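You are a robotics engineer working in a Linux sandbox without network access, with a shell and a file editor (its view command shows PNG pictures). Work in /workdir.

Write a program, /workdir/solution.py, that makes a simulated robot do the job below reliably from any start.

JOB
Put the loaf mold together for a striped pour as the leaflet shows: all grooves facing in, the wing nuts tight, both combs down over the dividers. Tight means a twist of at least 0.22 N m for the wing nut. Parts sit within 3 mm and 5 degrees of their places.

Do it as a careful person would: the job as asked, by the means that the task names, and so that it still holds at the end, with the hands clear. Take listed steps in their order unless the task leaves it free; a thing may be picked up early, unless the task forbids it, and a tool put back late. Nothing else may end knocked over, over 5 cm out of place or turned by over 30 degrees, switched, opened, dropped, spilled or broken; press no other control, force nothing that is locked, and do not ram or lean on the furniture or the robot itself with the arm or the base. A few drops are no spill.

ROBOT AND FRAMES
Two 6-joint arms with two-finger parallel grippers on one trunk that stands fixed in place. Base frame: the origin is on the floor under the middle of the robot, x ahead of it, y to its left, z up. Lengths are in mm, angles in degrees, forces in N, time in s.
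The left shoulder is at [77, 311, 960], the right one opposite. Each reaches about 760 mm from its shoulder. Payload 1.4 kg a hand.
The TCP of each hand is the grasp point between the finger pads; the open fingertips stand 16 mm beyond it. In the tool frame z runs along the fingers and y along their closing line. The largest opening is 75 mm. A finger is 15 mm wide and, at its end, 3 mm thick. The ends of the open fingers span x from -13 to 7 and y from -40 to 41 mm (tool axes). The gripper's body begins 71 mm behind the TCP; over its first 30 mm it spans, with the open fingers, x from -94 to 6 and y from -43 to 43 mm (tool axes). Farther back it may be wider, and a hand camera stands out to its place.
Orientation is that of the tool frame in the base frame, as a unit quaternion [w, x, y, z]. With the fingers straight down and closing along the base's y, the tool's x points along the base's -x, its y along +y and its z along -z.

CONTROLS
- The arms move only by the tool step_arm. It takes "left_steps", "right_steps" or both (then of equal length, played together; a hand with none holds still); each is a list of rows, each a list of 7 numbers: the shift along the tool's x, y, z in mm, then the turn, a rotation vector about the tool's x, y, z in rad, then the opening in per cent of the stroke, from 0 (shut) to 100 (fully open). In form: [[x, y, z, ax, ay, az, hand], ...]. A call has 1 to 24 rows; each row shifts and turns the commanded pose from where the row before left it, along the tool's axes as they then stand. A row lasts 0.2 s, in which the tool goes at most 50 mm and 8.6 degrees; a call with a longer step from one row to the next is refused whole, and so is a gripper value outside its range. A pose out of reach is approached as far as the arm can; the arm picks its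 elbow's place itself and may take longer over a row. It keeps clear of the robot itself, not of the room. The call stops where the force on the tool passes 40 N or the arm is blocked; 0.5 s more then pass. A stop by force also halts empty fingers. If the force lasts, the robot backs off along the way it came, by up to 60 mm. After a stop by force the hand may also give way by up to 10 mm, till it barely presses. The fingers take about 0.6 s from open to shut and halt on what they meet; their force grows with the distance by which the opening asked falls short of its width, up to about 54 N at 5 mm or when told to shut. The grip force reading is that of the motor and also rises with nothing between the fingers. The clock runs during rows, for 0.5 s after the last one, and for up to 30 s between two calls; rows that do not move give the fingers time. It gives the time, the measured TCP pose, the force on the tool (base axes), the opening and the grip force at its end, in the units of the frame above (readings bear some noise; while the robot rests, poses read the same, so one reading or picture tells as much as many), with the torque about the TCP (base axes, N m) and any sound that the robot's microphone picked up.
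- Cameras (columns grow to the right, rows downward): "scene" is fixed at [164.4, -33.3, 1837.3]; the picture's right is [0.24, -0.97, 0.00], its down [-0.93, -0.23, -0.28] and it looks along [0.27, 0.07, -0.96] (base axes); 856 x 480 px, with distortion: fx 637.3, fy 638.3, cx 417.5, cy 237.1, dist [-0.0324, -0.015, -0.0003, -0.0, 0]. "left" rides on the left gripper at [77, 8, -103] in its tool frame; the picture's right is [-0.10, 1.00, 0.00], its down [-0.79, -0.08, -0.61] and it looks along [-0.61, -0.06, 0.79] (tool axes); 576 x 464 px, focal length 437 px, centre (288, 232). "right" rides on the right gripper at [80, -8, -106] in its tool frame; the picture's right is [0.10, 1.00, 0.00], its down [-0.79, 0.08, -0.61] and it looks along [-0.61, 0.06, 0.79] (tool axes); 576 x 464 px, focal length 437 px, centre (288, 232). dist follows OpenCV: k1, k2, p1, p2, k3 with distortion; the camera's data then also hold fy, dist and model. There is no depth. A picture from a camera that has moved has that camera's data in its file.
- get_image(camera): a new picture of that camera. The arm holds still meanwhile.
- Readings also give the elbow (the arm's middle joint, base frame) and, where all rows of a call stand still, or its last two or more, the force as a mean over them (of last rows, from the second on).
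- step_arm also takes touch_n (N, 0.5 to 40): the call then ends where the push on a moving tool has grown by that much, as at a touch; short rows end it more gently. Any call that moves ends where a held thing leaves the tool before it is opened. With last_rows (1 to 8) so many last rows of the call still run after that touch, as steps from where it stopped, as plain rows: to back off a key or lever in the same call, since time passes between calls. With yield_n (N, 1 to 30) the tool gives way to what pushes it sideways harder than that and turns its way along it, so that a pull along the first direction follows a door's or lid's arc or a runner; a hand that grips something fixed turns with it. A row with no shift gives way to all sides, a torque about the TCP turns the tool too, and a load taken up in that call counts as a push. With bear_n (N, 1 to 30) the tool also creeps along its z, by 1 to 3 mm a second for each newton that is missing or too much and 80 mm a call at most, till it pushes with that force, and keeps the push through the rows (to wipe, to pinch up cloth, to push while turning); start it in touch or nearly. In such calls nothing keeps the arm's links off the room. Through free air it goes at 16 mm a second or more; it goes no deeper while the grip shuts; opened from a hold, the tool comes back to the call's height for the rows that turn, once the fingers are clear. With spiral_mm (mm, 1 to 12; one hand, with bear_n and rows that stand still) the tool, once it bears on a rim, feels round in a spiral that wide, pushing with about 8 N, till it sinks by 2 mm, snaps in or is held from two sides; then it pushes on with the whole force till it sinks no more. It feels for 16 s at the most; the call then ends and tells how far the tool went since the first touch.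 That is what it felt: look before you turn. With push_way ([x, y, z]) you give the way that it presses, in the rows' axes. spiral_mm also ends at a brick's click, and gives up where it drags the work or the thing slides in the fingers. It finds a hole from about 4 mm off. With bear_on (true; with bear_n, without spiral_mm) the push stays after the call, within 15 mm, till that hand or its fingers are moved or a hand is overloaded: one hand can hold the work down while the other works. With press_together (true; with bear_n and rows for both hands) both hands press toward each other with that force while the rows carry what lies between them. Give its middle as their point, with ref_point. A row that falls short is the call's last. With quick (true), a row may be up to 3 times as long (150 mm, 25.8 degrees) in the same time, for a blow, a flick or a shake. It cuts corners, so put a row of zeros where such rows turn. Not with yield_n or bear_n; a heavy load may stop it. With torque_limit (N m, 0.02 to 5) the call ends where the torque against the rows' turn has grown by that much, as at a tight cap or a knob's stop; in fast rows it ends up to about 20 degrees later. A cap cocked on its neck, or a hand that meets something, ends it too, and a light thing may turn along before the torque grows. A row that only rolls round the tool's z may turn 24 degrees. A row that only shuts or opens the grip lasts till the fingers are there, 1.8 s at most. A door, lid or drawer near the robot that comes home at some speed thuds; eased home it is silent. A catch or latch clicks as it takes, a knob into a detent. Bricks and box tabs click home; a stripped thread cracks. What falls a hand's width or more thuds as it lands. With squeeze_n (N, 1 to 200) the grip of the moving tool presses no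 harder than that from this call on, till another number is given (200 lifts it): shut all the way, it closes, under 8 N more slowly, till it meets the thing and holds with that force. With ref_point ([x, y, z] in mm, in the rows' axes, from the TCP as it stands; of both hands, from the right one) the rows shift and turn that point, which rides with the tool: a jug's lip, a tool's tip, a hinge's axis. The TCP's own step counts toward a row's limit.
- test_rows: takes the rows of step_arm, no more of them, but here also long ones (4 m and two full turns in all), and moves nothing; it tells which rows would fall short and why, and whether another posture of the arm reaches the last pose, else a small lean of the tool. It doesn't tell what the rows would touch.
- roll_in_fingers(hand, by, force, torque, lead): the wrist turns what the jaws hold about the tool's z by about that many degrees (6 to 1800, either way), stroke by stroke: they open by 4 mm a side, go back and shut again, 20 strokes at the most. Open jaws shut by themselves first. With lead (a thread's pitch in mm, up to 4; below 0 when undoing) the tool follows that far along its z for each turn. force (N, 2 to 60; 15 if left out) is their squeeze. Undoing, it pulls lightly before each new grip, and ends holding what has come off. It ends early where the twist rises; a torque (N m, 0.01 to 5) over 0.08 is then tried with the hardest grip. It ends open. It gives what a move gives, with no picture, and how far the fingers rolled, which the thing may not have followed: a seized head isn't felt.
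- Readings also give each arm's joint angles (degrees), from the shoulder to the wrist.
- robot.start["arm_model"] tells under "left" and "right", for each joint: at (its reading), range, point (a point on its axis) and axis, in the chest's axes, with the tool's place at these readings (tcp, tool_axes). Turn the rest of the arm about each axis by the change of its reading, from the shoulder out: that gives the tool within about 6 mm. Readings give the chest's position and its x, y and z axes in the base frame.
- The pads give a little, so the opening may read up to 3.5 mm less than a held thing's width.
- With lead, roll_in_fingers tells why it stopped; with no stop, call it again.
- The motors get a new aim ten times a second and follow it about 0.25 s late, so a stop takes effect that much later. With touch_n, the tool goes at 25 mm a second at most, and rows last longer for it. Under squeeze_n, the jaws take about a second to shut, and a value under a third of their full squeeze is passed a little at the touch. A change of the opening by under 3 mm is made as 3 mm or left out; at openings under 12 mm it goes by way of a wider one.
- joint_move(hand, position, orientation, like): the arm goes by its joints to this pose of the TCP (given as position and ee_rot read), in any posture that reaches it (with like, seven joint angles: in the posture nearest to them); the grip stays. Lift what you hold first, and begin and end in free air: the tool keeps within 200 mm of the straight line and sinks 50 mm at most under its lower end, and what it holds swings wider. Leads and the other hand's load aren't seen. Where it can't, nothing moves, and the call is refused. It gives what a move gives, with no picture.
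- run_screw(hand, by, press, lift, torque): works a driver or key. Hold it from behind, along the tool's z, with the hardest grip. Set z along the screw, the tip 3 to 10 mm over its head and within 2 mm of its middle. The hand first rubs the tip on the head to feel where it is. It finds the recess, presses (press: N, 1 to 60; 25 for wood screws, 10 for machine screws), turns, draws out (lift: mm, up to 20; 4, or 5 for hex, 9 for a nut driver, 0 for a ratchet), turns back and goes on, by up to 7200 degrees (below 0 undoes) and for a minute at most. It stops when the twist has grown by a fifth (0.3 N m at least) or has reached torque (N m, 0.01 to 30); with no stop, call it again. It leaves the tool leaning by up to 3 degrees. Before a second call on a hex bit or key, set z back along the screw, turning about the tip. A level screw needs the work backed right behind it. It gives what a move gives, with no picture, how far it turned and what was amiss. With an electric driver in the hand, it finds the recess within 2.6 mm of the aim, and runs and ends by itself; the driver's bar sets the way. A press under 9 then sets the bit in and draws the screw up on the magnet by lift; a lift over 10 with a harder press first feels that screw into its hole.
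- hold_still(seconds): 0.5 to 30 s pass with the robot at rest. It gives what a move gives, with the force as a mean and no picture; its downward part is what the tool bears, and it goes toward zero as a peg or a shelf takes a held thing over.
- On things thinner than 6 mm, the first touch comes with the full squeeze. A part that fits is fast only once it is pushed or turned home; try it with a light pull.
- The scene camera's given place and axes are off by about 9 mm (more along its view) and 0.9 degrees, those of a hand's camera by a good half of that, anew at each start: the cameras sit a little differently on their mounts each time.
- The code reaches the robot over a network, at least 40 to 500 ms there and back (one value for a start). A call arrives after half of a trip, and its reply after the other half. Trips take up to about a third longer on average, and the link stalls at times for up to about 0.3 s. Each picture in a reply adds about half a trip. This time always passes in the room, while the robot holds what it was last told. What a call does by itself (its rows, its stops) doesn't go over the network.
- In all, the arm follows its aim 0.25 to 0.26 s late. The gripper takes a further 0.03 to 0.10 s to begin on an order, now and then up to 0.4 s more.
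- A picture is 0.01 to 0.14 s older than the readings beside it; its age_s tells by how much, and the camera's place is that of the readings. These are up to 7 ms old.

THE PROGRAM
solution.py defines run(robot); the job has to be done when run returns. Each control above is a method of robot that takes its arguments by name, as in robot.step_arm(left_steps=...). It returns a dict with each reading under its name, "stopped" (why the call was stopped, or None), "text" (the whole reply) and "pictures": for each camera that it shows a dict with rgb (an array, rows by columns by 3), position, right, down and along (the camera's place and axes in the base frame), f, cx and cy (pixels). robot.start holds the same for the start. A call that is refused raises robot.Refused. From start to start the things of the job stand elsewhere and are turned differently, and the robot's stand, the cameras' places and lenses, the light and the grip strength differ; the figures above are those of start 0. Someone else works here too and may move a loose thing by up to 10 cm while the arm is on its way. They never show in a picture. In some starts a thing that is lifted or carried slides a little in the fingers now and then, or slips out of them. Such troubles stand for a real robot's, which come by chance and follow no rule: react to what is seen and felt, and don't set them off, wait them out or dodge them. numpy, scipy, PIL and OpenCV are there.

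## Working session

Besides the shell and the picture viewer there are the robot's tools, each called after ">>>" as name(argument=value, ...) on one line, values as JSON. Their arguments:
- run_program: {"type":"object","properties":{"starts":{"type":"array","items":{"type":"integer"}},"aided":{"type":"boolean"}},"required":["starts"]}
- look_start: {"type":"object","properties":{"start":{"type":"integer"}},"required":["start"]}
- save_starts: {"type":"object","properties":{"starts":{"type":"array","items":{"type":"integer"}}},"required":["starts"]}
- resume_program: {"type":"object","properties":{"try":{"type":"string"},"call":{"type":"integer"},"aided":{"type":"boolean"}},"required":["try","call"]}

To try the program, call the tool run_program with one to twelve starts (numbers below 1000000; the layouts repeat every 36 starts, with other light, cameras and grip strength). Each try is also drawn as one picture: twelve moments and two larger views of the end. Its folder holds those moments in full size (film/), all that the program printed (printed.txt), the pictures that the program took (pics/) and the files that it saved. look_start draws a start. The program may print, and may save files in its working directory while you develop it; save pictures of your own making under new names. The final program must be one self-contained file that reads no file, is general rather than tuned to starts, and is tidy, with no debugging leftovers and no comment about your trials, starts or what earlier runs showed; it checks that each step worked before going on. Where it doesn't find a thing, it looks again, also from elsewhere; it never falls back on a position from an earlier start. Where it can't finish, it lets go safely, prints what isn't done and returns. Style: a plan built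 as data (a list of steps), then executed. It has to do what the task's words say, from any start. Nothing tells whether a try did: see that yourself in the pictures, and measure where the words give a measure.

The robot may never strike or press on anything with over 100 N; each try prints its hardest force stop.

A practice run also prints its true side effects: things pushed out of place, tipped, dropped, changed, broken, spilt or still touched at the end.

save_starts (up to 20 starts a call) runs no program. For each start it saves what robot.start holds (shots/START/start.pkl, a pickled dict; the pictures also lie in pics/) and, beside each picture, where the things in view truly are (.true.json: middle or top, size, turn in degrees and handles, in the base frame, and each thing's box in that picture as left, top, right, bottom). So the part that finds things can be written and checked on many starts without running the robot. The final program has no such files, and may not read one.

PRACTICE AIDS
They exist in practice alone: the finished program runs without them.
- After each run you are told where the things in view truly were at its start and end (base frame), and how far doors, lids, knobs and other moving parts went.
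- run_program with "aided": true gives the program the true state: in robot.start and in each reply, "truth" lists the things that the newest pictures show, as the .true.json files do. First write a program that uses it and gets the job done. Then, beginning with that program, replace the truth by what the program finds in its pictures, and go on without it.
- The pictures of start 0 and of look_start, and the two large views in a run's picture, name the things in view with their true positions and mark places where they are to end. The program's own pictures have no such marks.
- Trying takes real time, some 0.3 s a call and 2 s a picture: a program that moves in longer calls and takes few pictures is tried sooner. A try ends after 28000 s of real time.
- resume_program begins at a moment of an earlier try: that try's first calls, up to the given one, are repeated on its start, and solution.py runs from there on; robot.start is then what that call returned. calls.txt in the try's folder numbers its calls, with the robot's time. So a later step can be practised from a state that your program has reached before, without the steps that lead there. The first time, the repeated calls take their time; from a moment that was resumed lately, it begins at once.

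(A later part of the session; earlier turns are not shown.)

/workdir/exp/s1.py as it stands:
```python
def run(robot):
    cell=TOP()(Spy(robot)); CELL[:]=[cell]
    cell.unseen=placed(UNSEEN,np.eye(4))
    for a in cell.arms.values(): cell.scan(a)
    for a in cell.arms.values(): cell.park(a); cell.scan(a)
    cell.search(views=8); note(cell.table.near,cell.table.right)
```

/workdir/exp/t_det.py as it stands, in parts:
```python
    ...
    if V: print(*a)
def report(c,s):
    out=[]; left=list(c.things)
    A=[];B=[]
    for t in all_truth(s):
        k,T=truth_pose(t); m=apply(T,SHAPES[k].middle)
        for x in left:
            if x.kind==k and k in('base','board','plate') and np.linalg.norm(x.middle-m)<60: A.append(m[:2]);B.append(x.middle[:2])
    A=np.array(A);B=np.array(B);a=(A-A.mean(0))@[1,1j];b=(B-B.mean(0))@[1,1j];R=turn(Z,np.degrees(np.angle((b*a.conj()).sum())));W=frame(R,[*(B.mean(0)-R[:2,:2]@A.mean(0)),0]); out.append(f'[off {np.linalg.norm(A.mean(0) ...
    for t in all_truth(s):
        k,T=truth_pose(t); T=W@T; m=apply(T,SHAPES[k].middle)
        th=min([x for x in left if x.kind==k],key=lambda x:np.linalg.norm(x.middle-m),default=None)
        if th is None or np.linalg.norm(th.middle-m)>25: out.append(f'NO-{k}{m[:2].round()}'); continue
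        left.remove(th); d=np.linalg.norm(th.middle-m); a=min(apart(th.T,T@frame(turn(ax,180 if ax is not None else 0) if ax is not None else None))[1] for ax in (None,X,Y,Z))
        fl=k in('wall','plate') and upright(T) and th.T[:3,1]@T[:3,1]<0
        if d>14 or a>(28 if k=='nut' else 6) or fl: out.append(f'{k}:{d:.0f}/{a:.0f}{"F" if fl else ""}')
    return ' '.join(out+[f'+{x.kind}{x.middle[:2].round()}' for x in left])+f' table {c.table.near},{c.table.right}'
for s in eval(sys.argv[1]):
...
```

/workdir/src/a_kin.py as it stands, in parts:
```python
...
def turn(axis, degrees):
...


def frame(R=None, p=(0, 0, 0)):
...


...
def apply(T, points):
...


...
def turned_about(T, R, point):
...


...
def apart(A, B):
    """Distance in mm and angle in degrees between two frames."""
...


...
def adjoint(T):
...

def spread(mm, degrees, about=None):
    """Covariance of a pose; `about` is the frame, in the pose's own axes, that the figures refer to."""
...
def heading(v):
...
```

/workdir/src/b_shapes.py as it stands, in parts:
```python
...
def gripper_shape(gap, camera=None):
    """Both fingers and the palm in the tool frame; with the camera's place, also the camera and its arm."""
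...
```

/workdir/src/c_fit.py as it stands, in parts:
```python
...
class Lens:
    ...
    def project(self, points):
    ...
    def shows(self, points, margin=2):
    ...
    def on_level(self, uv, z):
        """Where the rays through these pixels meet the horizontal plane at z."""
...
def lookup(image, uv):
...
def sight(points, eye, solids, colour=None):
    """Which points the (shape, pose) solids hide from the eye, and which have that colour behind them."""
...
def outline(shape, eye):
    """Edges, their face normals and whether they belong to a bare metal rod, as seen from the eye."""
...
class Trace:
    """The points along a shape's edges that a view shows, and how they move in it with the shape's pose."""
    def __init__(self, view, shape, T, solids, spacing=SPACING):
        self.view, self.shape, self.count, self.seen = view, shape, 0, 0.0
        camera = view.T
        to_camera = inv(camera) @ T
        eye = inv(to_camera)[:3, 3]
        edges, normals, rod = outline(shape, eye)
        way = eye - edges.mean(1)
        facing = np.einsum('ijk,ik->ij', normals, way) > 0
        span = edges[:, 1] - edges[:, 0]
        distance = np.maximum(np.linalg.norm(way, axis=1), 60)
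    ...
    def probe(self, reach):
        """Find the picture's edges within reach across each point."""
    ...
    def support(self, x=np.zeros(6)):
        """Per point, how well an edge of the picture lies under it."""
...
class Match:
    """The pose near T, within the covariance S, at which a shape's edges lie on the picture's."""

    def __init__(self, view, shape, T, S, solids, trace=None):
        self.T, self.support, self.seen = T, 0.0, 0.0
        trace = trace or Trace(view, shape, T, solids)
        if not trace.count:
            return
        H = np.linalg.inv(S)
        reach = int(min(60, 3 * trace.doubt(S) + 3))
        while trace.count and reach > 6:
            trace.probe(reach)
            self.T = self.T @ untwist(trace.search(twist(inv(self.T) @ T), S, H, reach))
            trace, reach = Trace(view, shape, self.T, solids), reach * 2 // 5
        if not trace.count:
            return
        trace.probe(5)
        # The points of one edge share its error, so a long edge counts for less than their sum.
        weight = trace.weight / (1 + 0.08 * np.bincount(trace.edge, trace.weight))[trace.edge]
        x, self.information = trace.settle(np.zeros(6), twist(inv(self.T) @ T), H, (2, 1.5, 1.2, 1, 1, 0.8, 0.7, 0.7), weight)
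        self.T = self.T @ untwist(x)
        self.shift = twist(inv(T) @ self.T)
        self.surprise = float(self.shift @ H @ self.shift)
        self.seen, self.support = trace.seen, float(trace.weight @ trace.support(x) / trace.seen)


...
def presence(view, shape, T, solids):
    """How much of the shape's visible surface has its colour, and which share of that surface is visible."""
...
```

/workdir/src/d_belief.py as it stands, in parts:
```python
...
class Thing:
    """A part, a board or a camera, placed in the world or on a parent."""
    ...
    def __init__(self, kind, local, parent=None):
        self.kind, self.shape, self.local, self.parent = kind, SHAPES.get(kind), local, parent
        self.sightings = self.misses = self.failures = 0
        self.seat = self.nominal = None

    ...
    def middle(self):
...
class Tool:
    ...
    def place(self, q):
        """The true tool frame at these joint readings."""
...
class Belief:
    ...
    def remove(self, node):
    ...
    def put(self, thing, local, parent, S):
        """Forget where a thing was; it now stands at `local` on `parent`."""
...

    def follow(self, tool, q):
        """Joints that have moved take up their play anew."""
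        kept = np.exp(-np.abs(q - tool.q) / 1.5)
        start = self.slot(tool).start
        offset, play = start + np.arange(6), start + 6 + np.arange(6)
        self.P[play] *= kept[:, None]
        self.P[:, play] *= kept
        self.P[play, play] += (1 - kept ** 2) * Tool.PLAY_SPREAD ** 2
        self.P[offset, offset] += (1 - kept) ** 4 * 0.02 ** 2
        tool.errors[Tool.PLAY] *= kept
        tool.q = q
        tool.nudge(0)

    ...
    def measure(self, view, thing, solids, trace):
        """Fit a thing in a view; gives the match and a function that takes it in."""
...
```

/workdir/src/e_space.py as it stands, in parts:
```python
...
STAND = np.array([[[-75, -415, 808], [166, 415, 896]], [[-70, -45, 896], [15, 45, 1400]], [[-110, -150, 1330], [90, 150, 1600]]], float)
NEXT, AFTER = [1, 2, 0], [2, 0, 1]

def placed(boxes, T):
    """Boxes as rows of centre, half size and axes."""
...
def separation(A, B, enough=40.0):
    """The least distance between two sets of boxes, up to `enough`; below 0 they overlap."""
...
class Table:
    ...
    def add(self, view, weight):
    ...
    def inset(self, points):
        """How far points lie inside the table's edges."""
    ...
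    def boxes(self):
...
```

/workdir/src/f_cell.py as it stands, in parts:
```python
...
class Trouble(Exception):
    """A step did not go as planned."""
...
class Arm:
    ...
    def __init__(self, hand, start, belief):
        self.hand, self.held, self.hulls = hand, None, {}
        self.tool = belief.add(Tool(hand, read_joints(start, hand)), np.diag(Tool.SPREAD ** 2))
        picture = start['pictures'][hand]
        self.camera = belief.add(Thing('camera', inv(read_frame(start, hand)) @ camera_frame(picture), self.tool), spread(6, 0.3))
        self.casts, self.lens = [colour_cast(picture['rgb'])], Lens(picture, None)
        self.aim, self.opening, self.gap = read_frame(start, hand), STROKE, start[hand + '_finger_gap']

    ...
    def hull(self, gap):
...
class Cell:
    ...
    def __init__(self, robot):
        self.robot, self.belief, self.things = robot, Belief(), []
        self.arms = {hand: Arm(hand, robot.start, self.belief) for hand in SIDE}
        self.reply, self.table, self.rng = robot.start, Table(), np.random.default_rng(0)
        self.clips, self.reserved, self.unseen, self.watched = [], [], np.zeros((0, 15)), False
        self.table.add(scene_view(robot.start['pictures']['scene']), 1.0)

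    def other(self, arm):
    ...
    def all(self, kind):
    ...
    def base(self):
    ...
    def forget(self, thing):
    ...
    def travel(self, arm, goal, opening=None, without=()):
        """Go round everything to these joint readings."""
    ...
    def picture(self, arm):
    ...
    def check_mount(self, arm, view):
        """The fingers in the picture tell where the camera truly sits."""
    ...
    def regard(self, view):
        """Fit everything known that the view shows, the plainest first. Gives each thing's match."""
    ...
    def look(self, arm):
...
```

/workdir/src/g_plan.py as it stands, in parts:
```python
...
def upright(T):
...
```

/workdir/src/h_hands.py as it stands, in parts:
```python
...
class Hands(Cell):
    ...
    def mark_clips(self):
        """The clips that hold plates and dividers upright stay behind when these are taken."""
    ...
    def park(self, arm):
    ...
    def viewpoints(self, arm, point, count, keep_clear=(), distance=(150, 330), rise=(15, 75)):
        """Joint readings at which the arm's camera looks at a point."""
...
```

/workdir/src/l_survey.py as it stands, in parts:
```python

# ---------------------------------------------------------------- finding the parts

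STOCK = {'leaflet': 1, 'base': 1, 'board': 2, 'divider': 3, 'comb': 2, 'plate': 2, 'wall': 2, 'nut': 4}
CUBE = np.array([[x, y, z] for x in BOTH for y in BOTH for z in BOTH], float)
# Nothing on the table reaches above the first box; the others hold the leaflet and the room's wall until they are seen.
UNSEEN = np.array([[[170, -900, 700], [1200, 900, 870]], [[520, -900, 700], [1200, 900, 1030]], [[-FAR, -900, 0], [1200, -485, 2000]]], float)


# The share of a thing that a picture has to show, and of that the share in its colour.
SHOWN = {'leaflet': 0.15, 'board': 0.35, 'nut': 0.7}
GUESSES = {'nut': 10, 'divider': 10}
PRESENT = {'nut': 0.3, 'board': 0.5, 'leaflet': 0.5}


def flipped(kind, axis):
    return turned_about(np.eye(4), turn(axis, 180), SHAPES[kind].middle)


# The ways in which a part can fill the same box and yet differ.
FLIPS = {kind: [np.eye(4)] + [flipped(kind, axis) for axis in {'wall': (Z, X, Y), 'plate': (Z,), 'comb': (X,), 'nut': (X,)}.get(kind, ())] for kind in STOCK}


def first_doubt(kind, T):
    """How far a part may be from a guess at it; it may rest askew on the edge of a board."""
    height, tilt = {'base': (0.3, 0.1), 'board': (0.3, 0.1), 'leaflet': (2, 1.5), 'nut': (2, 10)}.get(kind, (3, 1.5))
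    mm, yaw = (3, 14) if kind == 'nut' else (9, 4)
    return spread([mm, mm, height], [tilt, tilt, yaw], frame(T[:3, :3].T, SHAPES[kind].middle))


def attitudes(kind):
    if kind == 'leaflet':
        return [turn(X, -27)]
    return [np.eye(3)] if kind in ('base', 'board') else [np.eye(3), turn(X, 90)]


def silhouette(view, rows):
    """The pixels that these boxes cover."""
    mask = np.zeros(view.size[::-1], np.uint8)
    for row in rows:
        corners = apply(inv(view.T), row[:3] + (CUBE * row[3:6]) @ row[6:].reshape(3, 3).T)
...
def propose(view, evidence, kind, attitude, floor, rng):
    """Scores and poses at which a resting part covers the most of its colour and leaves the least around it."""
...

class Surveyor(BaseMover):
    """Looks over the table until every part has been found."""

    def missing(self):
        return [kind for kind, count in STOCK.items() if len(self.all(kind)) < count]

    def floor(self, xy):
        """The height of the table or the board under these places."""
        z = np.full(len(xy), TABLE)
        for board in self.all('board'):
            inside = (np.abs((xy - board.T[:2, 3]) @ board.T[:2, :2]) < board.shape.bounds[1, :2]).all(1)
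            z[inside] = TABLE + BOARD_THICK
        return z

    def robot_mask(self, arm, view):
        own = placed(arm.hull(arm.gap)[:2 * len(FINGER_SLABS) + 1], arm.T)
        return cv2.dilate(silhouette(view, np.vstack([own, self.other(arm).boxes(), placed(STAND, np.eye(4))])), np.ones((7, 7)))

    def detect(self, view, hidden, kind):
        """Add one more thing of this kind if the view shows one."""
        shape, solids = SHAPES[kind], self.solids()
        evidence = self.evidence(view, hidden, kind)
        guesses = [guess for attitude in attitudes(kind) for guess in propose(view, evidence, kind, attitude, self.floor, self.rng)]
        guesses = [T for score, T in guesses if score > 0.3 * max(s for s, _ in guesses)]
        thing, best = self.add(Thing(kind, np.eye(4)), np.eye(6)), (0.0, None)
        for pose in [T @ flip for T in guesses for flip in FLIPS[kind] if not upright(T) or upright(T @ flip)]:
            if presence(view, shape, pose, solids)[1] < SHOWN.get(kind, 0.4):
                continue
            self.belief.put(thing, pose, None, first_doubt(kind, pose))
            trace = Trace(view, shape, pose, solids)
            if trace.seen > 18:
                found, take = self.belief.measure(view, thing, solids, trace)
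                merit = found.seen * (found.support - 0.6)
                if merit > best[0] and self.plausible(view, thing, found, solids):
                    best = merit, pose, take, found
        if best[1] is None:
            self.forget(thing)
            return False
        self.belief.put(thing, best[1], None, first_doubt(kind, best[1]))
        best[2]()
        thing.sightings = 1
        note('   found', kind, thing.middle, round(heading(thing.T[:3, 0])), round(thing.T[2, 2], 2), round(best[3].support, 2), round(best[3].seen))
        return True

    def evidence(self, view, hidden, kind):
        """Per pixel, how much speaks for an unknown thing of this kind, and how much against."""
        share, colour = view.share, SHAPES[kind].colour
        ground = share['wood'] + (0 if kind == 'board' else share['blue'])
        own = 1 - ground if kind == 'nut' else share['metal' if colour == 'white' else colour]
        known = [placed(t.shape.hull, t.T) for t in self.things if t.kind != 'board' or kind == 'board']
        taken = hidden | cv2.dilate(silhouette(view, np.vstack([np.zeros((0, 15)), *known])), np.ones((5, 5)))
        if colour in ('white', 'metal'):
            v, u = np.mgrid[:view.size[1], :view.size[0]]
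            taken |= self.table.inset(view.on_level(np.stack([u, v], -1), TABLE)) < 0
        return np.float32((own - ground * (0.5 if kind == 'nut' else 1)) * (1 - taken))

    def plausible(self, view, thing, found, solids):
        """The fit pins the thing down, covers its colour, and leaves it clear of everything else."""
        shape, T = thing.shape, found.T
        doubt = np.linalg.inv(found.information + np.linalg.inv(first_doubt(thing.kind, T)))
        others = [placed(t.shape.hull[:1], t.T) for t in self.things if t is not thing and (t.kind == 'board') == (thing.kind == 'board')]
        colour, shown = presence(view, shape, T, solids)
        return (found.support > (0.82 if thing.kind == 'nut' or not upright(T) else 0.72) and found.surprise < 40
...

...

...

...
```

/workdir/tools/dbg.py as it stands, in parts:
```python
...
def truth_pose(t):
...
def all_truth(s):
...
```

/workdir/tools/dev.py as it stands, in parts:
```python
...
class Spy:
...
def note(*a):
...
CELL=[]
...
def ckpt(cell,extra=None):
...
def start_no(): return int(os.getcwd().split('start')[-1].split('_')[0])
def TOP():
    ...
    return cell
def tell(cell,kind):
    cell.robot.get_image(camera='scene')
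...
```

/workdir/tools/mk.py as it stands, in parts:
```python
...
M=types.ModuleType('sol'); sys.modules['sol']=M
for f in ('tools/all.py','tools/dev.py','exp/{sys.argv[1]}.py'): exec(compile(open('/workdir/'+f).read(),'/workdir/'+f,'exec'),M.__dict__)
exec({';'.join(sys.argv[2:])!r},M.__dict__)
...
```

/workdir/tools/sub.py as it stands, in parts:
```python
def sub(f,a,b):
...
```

View /workdir/pics/a.png

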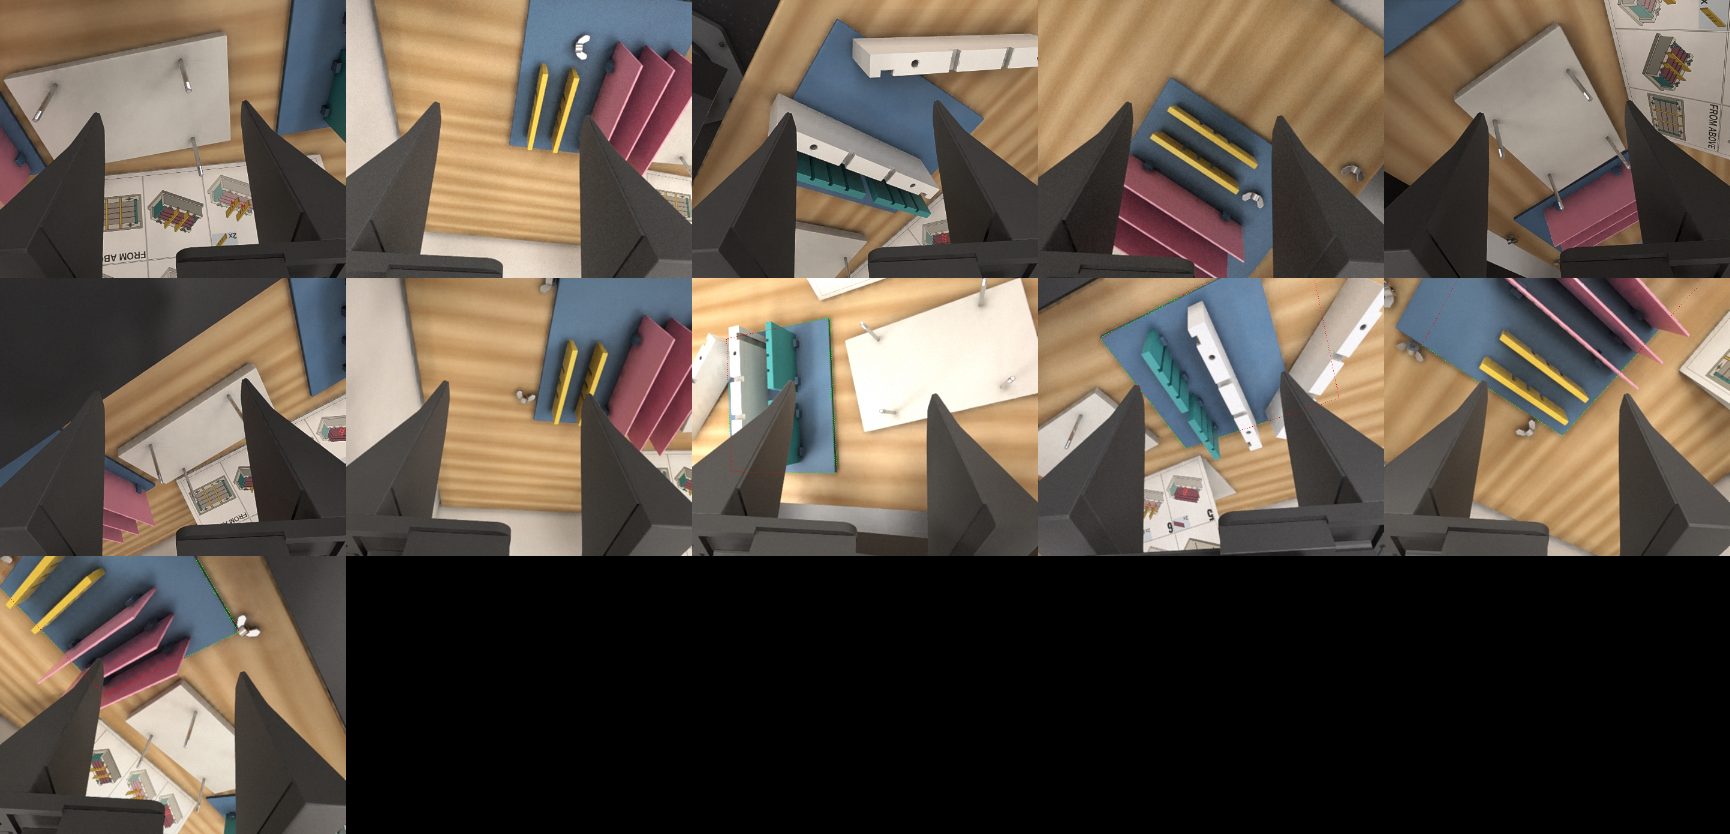

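```bash
cd /workdir; cat > /tmp/p.py <<'E'
exec(open('/workdir/tools/sub.py').read())
sub('src/c_fit.py','''    """The pose near T, within the covariance S, at which a shape's edges lie on the picture's."""

    def __init__(self, view, shape, T, S, solids, trace=None):
        self.T, self.support, self.seen = T, 0.0, 0.0
        trace = trace or Trace(view, shape, T, solids)
        if not trace.count:
            return
        H = np.linalg.inv(S)
        reach = int(min(60, 3 * trace.doubt(S) + 3))
''','''    """The pose near T, within the covariance S, at which a shape's edges lie on the picture's.

    A trace that was made at another pose than T already lies on these edges, and there is no search."""

    def __init__(self, view, shape, T, S, solids, trace):
        self.T, self.support, self.seen = trace.T, 0.0, 0.0
        H = np.linalg.inv(S)
        reach = int(min(60, 3 * trace.doubt(S) + 3)) if np.allclose(trace.T, T) else 0
''')
sub('src/c_fit.py',"self.view, self.shape, self.count, self.seen = view, shape, 0, 0.0","self.view, self.shape, self.T, self.count, self.seen = view, shape, T, 0, 0.0")
sub('src/d_belief.py','''    def follow(self, tool, q):''','''    def reframe(self, thing, F):
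        """The thing is turned by F within the same outline."""
        slot, A = self.slot(thing), adjoint(inv(F))
        self.P[slot] = A @ self.P[slot]
        self.P[:, slot] = self.P[:, slot] @ A.T
        thing.local = thing.local @ F

    def follow(self, tool, q):''')
sub('src/d_belief.py',"self.sightings = self.misses = self.failures = 0","self.sightings = self.misses = self.failures = self.votes = 0")
sub('src/f_cell.py',"self.hand, self.held, self.hulls = hand, None, {}","self.hand, self.held, self.hulls, self.fixes = hand, None, {}, 0")
sub('src/f_cell.py',"self.clips, self.reserved, self.unseen, self.watched = [], [], np.zeros((0, 15)), False","self.clips, self.reserved, self.clues, self.unseen, self.watched = [], [], [], NO_BOXES, False")
sub('src/e_space.py',"NEXT, AFTER =","NO_BOXES = np.zeros((0, 15))\nNEXT, AFTER =")
s=open('/workdir/src/l_survey.py').read()
a=s.index("def attitudes("); b=s.index("class Surveyor")
mid=s[a:b]
new='''

# ---------------------------------------------------------------- finding the parts

STOCK = {'base': 1, 'leaflet': 1, 'divider': 3, 'comb': 2, 'plate': 2, 'wall': 2, 'board': 2, 'nut': 4}
CUBE = np.array([[x, y, z] for x in BOTH for y in BOTH for z in BOTH], float)
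# Nothing on the table reaches above the first box; the others hold the leaflet and the room's wall until they are seen.
UNSEEN = np.array([[[170, -900, 700], [1200, 900, 870]], [[520, -900, 700], [1200, 900, 1030]], [[-FAR, -900, 0], [1200, -485, 2000]]], float)
# The share of a thing that a picture has to show, and of that the share in its colour.
SHOWN = {'leaflet': 0.15, 'board': 0.25, 'nut': 0.7}
PRESENT = {'nut': 0.3, 'board': 0.5, 'leaflet': 0.5}
GUESSES = {'nut': 10, 'divider': 10}
# The area in square millimetres of a patch that is worth a closer look.
PATCH = {'nut': (70, 900), 'base': (4000, 1e6), 'leaflet': (4000, 1e6), 'board': (4000, 1e6), 'wall': (1500, 1e6)}
# So many views of the base show an arm's errors well enough to place other things.
FIXES = 3


def flipped(kind, axis):
    return turned_about(np.eye(4), turn(axis, 180), SHAPES[kind].middle)


# The ways in which a part can fill the same box and yet differ.
FLIPS = {kind: [np.eye(4)] + [flipped(kind, axis) for axis in {'wall': (Z, X, Y), 'plate': (Z,), 'comb': (X,)}.get(kind, ())] for kind in STOCK}


def first_doubt(kind, T, scale=1.0):
    """How far a part may be from a guess at it; it may rest on a board or askew on its edge."""
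    height, tilt = {'base': (0.3, 0.1), 'board': (0.3, 0.1), 'leaflet': (4, 2), 'nut': (4, 12)}.get(kind, (6, 1.5))
    mm, yaw = (3, 14) if kind == 'nut' else (9, 4)
    return spread([scale * mm, scale * mm, height], [tilt, tilt, math.sqrt(scale) * yaw], frame(T[:3, :3].T, SHAPES[kind].middle))


def confirmed(thing):
    votes = np.atleast_1d(thing.votes)
    return thing.sightings >= 2 and (len(FLIPS[thing.kind]) == 1 or votes[0] - votes[1:].max() > 8)


'''+mid.replace("[np.eye(3), turn(X, 90)]","[np.eye(3), turn(X, 90), turn(X, -90)]").replace("def attitudes(kind):","def attitudes(kind):").replace("[np.eye(3), turn(X, 90), turn(X, -90)]","[np.eye(3), turn(X, 90)]")+'''class Surveyor(BaseMover):
    """Looks over the table until every part has been found."""

    def missing(self):
        return [kind for kind, count in STOCK.items() if len(self.all(kind)) < count]

    def floor(self, xy):
        """The height of the table or the board under these places."""
        z = np.full(len(xy), TABLE + BOARD_THICK / 2 * ('board' in self.missing()))
        for board in self.all('board'):
            inside = (np.abs((xy - board.T[:2, 3]) @ board.T[:2, :2]) < board.shape.bounds[1, :2]).all(1)
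            z[inside] = TABLE + BOARD_THICK
        return z

    def robot_mask(self, arm, view):
        own = placed(arm.hull(arm.gap)[:2 * len(FINGER_SLABS) + 1], arm.T)
        return cv2.dilate(silhouette(view, np.vstack([own, self.other(arm).boxes(), placed(STAND, np.eye(4))])), np.ones((7, 7)))

    def known_mask(self, view, boards=False):
        return silhouette(view, np.vstack([NO_BOXES] + [placed(t.shape.hull, t.T) for t in self.things if boards or t.kind != 'board']))

    def evidence(self, view, hidden, kind):
        """Per pixel, how much speaks for an unknown thing of this kind, and how much against."""
        share, colour = view.share, SHAPES[kind].colour
        ground = share['wood'] + (0 if kind == 'board' else share['blue'])
        own = 1 - ground if kind == 'nut' else share['metal' if colour == 'white' else colour]
        taken = hidden | cv2.dilate(self.known_mask(view, kind == 'board'), np.ones((5, 5)))
        if colour in ('white', 'metal'):
            v, u = np.mgrid[:view.size[1], :view.size[0]]
            taken |= self.table.inset(view.on_level(np.stack([u, v], -1), TABLE)) < 0
        return np.float32((own - ground * (0.5 if kind == 'nut' else 1)) * (1 - taken))

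    def plausible(self, view, thing, found, solids):
        """The fit pins the thing down, covers its colour, and leaves it clear of everything else."""
        kind, shape, T = thing.kind, thing.shape, found.T
        doubt = np.linalg.inv(found.information + np.linalg.inv(first_doubt(kind, T)))
        others = [placed(t.shape.hull[:1], t.T) for t in self.things if t is not thing and (t.kind == 'board') == (kind == 'board')]
        colour, shown = presence(view, shape, T, solids)
        return (found.support > (0.82 if kind == 'nut' or not upright(T) else 0.72) and found.surprise < 60 and np.trace(doubt[:3, :3]) < 40
                and shown > SHOWN.get(kind, 0.5) and colour > PRESENT.get(kind, 0.65)
                and separation(placed(shape.hull[:1], T), np.vstack([NO_BOXES] + others)) > -4)

    def detect(self, view, hidden, kind):
        """Add one more thing of this kind if the view shows one."""
        shape, solids, evidence = SHAPES[kind], self.solids(), self.evidence(view, hidden, kind)
        floor = (lambda xy: np.full(len(xy), TABLE)) if kind in ('base', 'board', 'leaflet') else self.floor
        guesses = [guess for attitude in attitudes(kind) for guess in propose(view, evidence, kind, attitude, floor, self.rng)]
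        guesses = [T for score, T in guesses if score > 0.3 * max(s for s, _ in guesses)]
        flips = FLIPS[kind] + {'nut': [flipped(kind, X)], 'leaflet': []}.get(kind, [])
        thing, fits = self.add(Thing(kind, np.eye(4)), np.eye(6)), []
        for pose in [T @ flip for T in guesses for flip in flips if not upright(T) or upright(T @ flip)]:
            if presence(view, shape, pose, solids)[1] < SHOWN.get(kind, 0.4):
                continue
            self.belief.put(thing, pose, None, first_doubt(kind, pose))
            trace = Trace(view, shape, pose, solids)
            if trace.seen > 18:
                found = self.belief.measure(view, thing, solids, trace)[0]
                if found.seen > 18 and self.plausible(view, thing, found, solids):
                    fits.append((pose, found))
        if not fits:
            self.forget(thing)
            return False
        pose, found = max(fits, key=lambda fit: fit[1].seen * (fit[1].support - 0.6))
        self.belief.put(thing, pose, None, first_doubt(kind, pose, 15))
        self.belief.measure(view, thing, solids, Trace(view, shape, found.T, solids))[1]()
        self.count_sighting(view, thing)
        note('   found', kind, thing.middle, round(heading(thing.T[:3, 0])), round(thing.T[2, 2], 2), round(found.support, 2), round(found.seen), round(found.surprise))
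        return True

    def count_sighting(self, view, thing):
        """The view also votes on which way the part's grooves and notches face."""
        thing.sightings, thing.misses = thing.sightings + 1, 0
        flips, solids = FLIPS[thing.kind], self.solids(thing)
        if len(flips) > 1 and not thing.parent:
            traces = [Trace(view, thing.shape, thing.T @ flip, solids, 3.0) for flip in flips]
            for trace in filter(lambda trace: trace.count, traces):
                trace.probe(4)
            thing.votes = thing.votes + np.array([trace.count and trace.weight @ (trace.support() - 0.5) for trace in traces])
            best = int(thing.votes.argmax())
            note('   votes', thing.kind, thing.votes - thing.votes[0])
            self.belief.reframe(thing, flips[best])
            thing.votes = thing.votes[best ^ np.arange(len(flips))]

    def note_clues(self, view, hidden):
        """Keep the places at which the view shows an unexplained patch in the colour of a missing thing."""
        self.clues = [(kind, point) for kind, point in self.clues
                      if not (view.shows(point, 30) and lookup(hidden, view.project(point[None]))[0] == 0)]
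        for kind in self.missing():
            mask = cv2.morphologyEx(np.uint8(self.evidence(view, hidden, kind) > 0.5), cv2.MORPH_OPEN, np.ones((5, 5)))
            _, _, stats, centres = cv2.connectedComponentsWithStats(mask)
            points = view.on_level(centres[1:], TABLE + min(40, SHAPES[kind].middle[2]))
            areas = stats[1:, 4] * (np.linalg.norm(points - view.T[:3, 3], axis=1) / view.f[0]) ** 2
            low, high = PATCH.get(kind, (400, 1e6))
            self.clues += [(kind, point) for point, area in zip(points, areas) if low < area < high and self.table.inset(point) > 0]

    def scan(self, arm):
        """Take a picture, drop what it belies and add what is new in it."""
        view = self.picture(arm)
        if len(arm.casts) < 4:
            self.check_mount(arm, view)
        for thing, found in self.regard(view).items():
            if found.good and found.support > 0.7:
                self.count_sighting(view, thing)
                arm.fixes += thing.kind == 'base' and found.seen > 80
            elif not found.good or thing.sightings < 2:
                thing.misses += found.seen > 20
            if thing.misses >= min(2, thing.sightings) and not thing.parent:
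                note('   dropped', thing.kind, thing.middle)
                self.forget(thing)
        hidden = self.robot_mask(arm, view)
        for kind in STOCK if arm.fixes >= FIXES else ['base']:
            while kind in self.missing() and self.detect(view, hidden, kind):
                pass
        hidden |= self.known_mask(view)
        self.table.add(view, (4.0 if arm.fixes >= FIXES else 0.3) * (1 - hidden))
        self.note_clues(view, hidden)

    def coverage(self, arm, q, spots):
        """How well the arm's camera would show each spot from these joint readings."""
        T = arm.tool.place(q)
        arm.lens.camera = Thing('camera', T @ arm.camera.local)
        eye = arm.lens.T[:3, 3]
        solids = [(gripper_shape(STROKE), T), (gripper_shape(STROKE), self.other(arm).T)] + [(t.shape, t.T) for t in self.things if t.kind != 'board']
        shown = arm.lens.shows(spots, 20) & ~sight(spots, eye, solids)[0]
        return shown * np.minimum(1, (440 / np.linalg.norm(spots - eye, axis=1)) ** 3)

    def examine(self, spots, weights=None, arms=None, distance=(330, 460), rise=(50, 88)):
        """Scan from a new place that shows the most of these spots. Gives the arm that did so, or None."""
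        if weights is None:
            targets, weights = [spots.mean(0)] * 6, np.ones(len(spots))
        else:
            targets = spots[self.rng.choice(len(spots), 6, p=weights ** 3 / (weights ** 3).sum())]
        options = [(self.coverage(arm, q, spots) @ weights * self.rng.uniform(0.85, 1), arm, q) for arm in arms or self.arms.values() if not arm.held
                   for point in targets for q in self.viewpoints(arm, point, 3, distance=distance, rise=rise) if np.abs(q - arm.q).max() > 12]
        for _, arm, q in sorted(options, key=lambda option: -option[0])[:6]:
            try:
                self.travel(arm, q, STROKE)
            except NoWay:
                continue
            self.scan(arm)
            return arm
        for arm in self.arms.values():
            self.park(arm)
        return None

    def examine_part(self, kind, spots):
        note('  examine', kind, spots.mean(0))
        if kind == 'leaflet':
            self.examine(spots, distance=(380, 560), rise=(30, 70))
        else:
            self.examine(spots, distance={'nut': (190, 330), 'plate': (240, 380), 'comb': (240, 380)}.get(kind, (300, 460)))

    def search(self, kinds=STOCK, around=None, views=45):
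        """Follow clues and look over the table until these kinds are all found and confirmed."""
        x, y = np.meshgrid(np.arange(170, 720, 25), np.arange(-600, 720, 25))
        spots, tried = np.column_stack([x.ravel(), y.ravel(), np.full(x.size, TABLE + 5)]), []
        wanted = np.ones(len(spots)) if around is None else 0.02 + np.exp(-(np.linalg.norm(spots - around, axis=1) / 130) ** 2)
        for count in range(views):
            if len(self.unseen):
                self.unseen = placed(UNSEEN[[self.missing() not in ([], ['nut']), not self.all('leaflet'), True]], np.eye(4))
            missing = [kind for kind in self.missing() if kind in kinds]
            doubtful = [thing for thing in self.things if thing.kind in kinds and not thing.parent and not confirmed(thing)]
            clues = [(kind, point) for kind in missing for k, point in self.clues[::-1] if k == kind
                     and sum(k == kind and np.linalg.norm(p - point) < 50 for k, p in tried) < 2]
            if clues and count % 3:
                kind, point = clues[0]
                tried.append(clues[0])
                self.examine_part(kind, point + CUBE * np.array([0.35, 0.35, 0]) * SHAPES[kind].bounds[1, 0] * 2 + 12 * Z)
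            elif doubtful and (not missing or count % 3 == 2):
                thing = min(doubtful, key=lambda thing: sum(k is thing for k, _ in tried))
                tried.append((thing, thing.middle))
                self.examine_part(thing.kind, apply(thing.T, thing.shape.corners) + 2 * Z)
            elif missing:
                note('  cover', missing)
                arm = self.examine(spots, wanted * (self.table.inset(spots) > -40))
                if arm:
                    wanted *= 1 - 0.75 * self.coverage(arm, arm.q, spots)
            else:
                return
        if any(kind in kinds for kind in self.missing()):
            raise Trouble('cannot find every ' + ', '.join(kind for kind in self.missing() if kind in kinds))

    def survey(self):
        """Find the base, learn both arms' errors on it, and then find everything else."""
        self.unseen = placed(UNSEEN, np.eye(4))
        for arm in self.arms.values():
            self.scan(arm)
        for arm in self.arms.values():
            self.park(arm)
        for _ in range(12):
            self.search(['base'], np.array([430, 0, TABLE]))
            arm = min(self.arms.values(), key=lambda arm: arm.fixes)
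            if arm.fixes >= FIXES:
                break
            if self.other(arm).T[1, 3] * SIDE[arm.hand] < 250:
                self.park(self.other(arm))
            self.examine(apply(self.base.T, self.base.shape.corners) + 2 * Z, arms=[arm], rise=(45, 88))
        corner = np.array([self.table.near, self.table.right, TABLE])
        self.examine(corner + np.array([[0, 300, 0], [0, 150, 0], [0, 0, 0], [120, 0, 0], [240, 0, 0]]), distance=(330, 520), rise=(40, 88))
        self.search()
        self.unseen = NO_BOXES
        self.mark_clips()
'''
open('/workdir/src/l_survey.py','w').write(new)
sub('tools/dev.py',"def tell(",'''def report(c,s):
    out=[]; left=list(c.things); A=[];B=[]
    for t in all_truth(s):
        k,T=truth_pose(t); m=apply(T,SHAPES[k].middle)
        for x in left:
            if x.kind==k and k in('base','board','plate') and np.linalg.norm(x.middle-m)<60: A.append(m[:2]);B.append(x.middle[:2])
    A=np.array(A);B=np.array(B);a=(A-A.mean(0))@[1,1j];b=(B-B.mean(0))@[1,1j];R=turn(Z,np.degrees(np.angle((b*a.conj()).sum())));W=frame(R,[*(B.mean(0)-R[:2,:2]@A.mean(0)),0]); out.append(f'[off {np.linalg.norm(A.mean(0)-B.mean(0)):.0f}]')
    for t in all_truth(s):
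        k,T=truth_pose(t); T=W@T; m=apply(T,SHAPES[k].middle)
        th=min([x for x in left if x.kind==k],key=lambda x:np.linalg.norm(x.middle-m),default=None)
        if th is None or np.linalg.norm(th.middle-m)>25: out.append(f'NO-{k}{m[:2].round()}'); continue
        left.remove(th); d=np.linalg.norm(th.middle-m); a=min(apart(th.T,T@frame(turn(ax,180 if ax is not None else 0) if ax is not None else None))[1] for ax in (None,X,Y,Z))
        fl=k in('wall','plate','comb') and upright(T) and (not upright(th.T) or k!='comb' and th.T[:3,1]@T[:3,1]<0)
        if d>8 or a>(28 if k=='nut' else 5) or fl: out.append(f'{k}:{d:.0f}/{a:.0f}{"F" if fl else ""}')
    return ' '.join(out+[f'+{x.kind}{x.middle[:2].round()}' for x in left])+f' table {c.table.near},{c.table.right}'
def tell(''')
open('/workdir/exp/s1.py','w').write('''def run(robot):
    cell=TOP()(Spy(robot)); CELL[:]=[cell]; t0=time.process_time()
    try: cell.survey(); ckpt(cell)
    finally: note('REPORT',report(cell,start_no()),'cpu',round(time.process_time()-t0))
''')
E
python /tmp/p.py; grep -n "def attitudes" -A5 src/l_survey.py; python tools/mk.py s1; python -c "exec(open('tools/off.py').read())"
```

```text
39:def attitudes(kind):
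40-    if kind == 'leaflet':
41-        return [turn(X, -27)]
42-    return [np.eye(3)] if kind in ('base', 'board') else [np.eye(3), turn(X, 90)]
43-
44-
```

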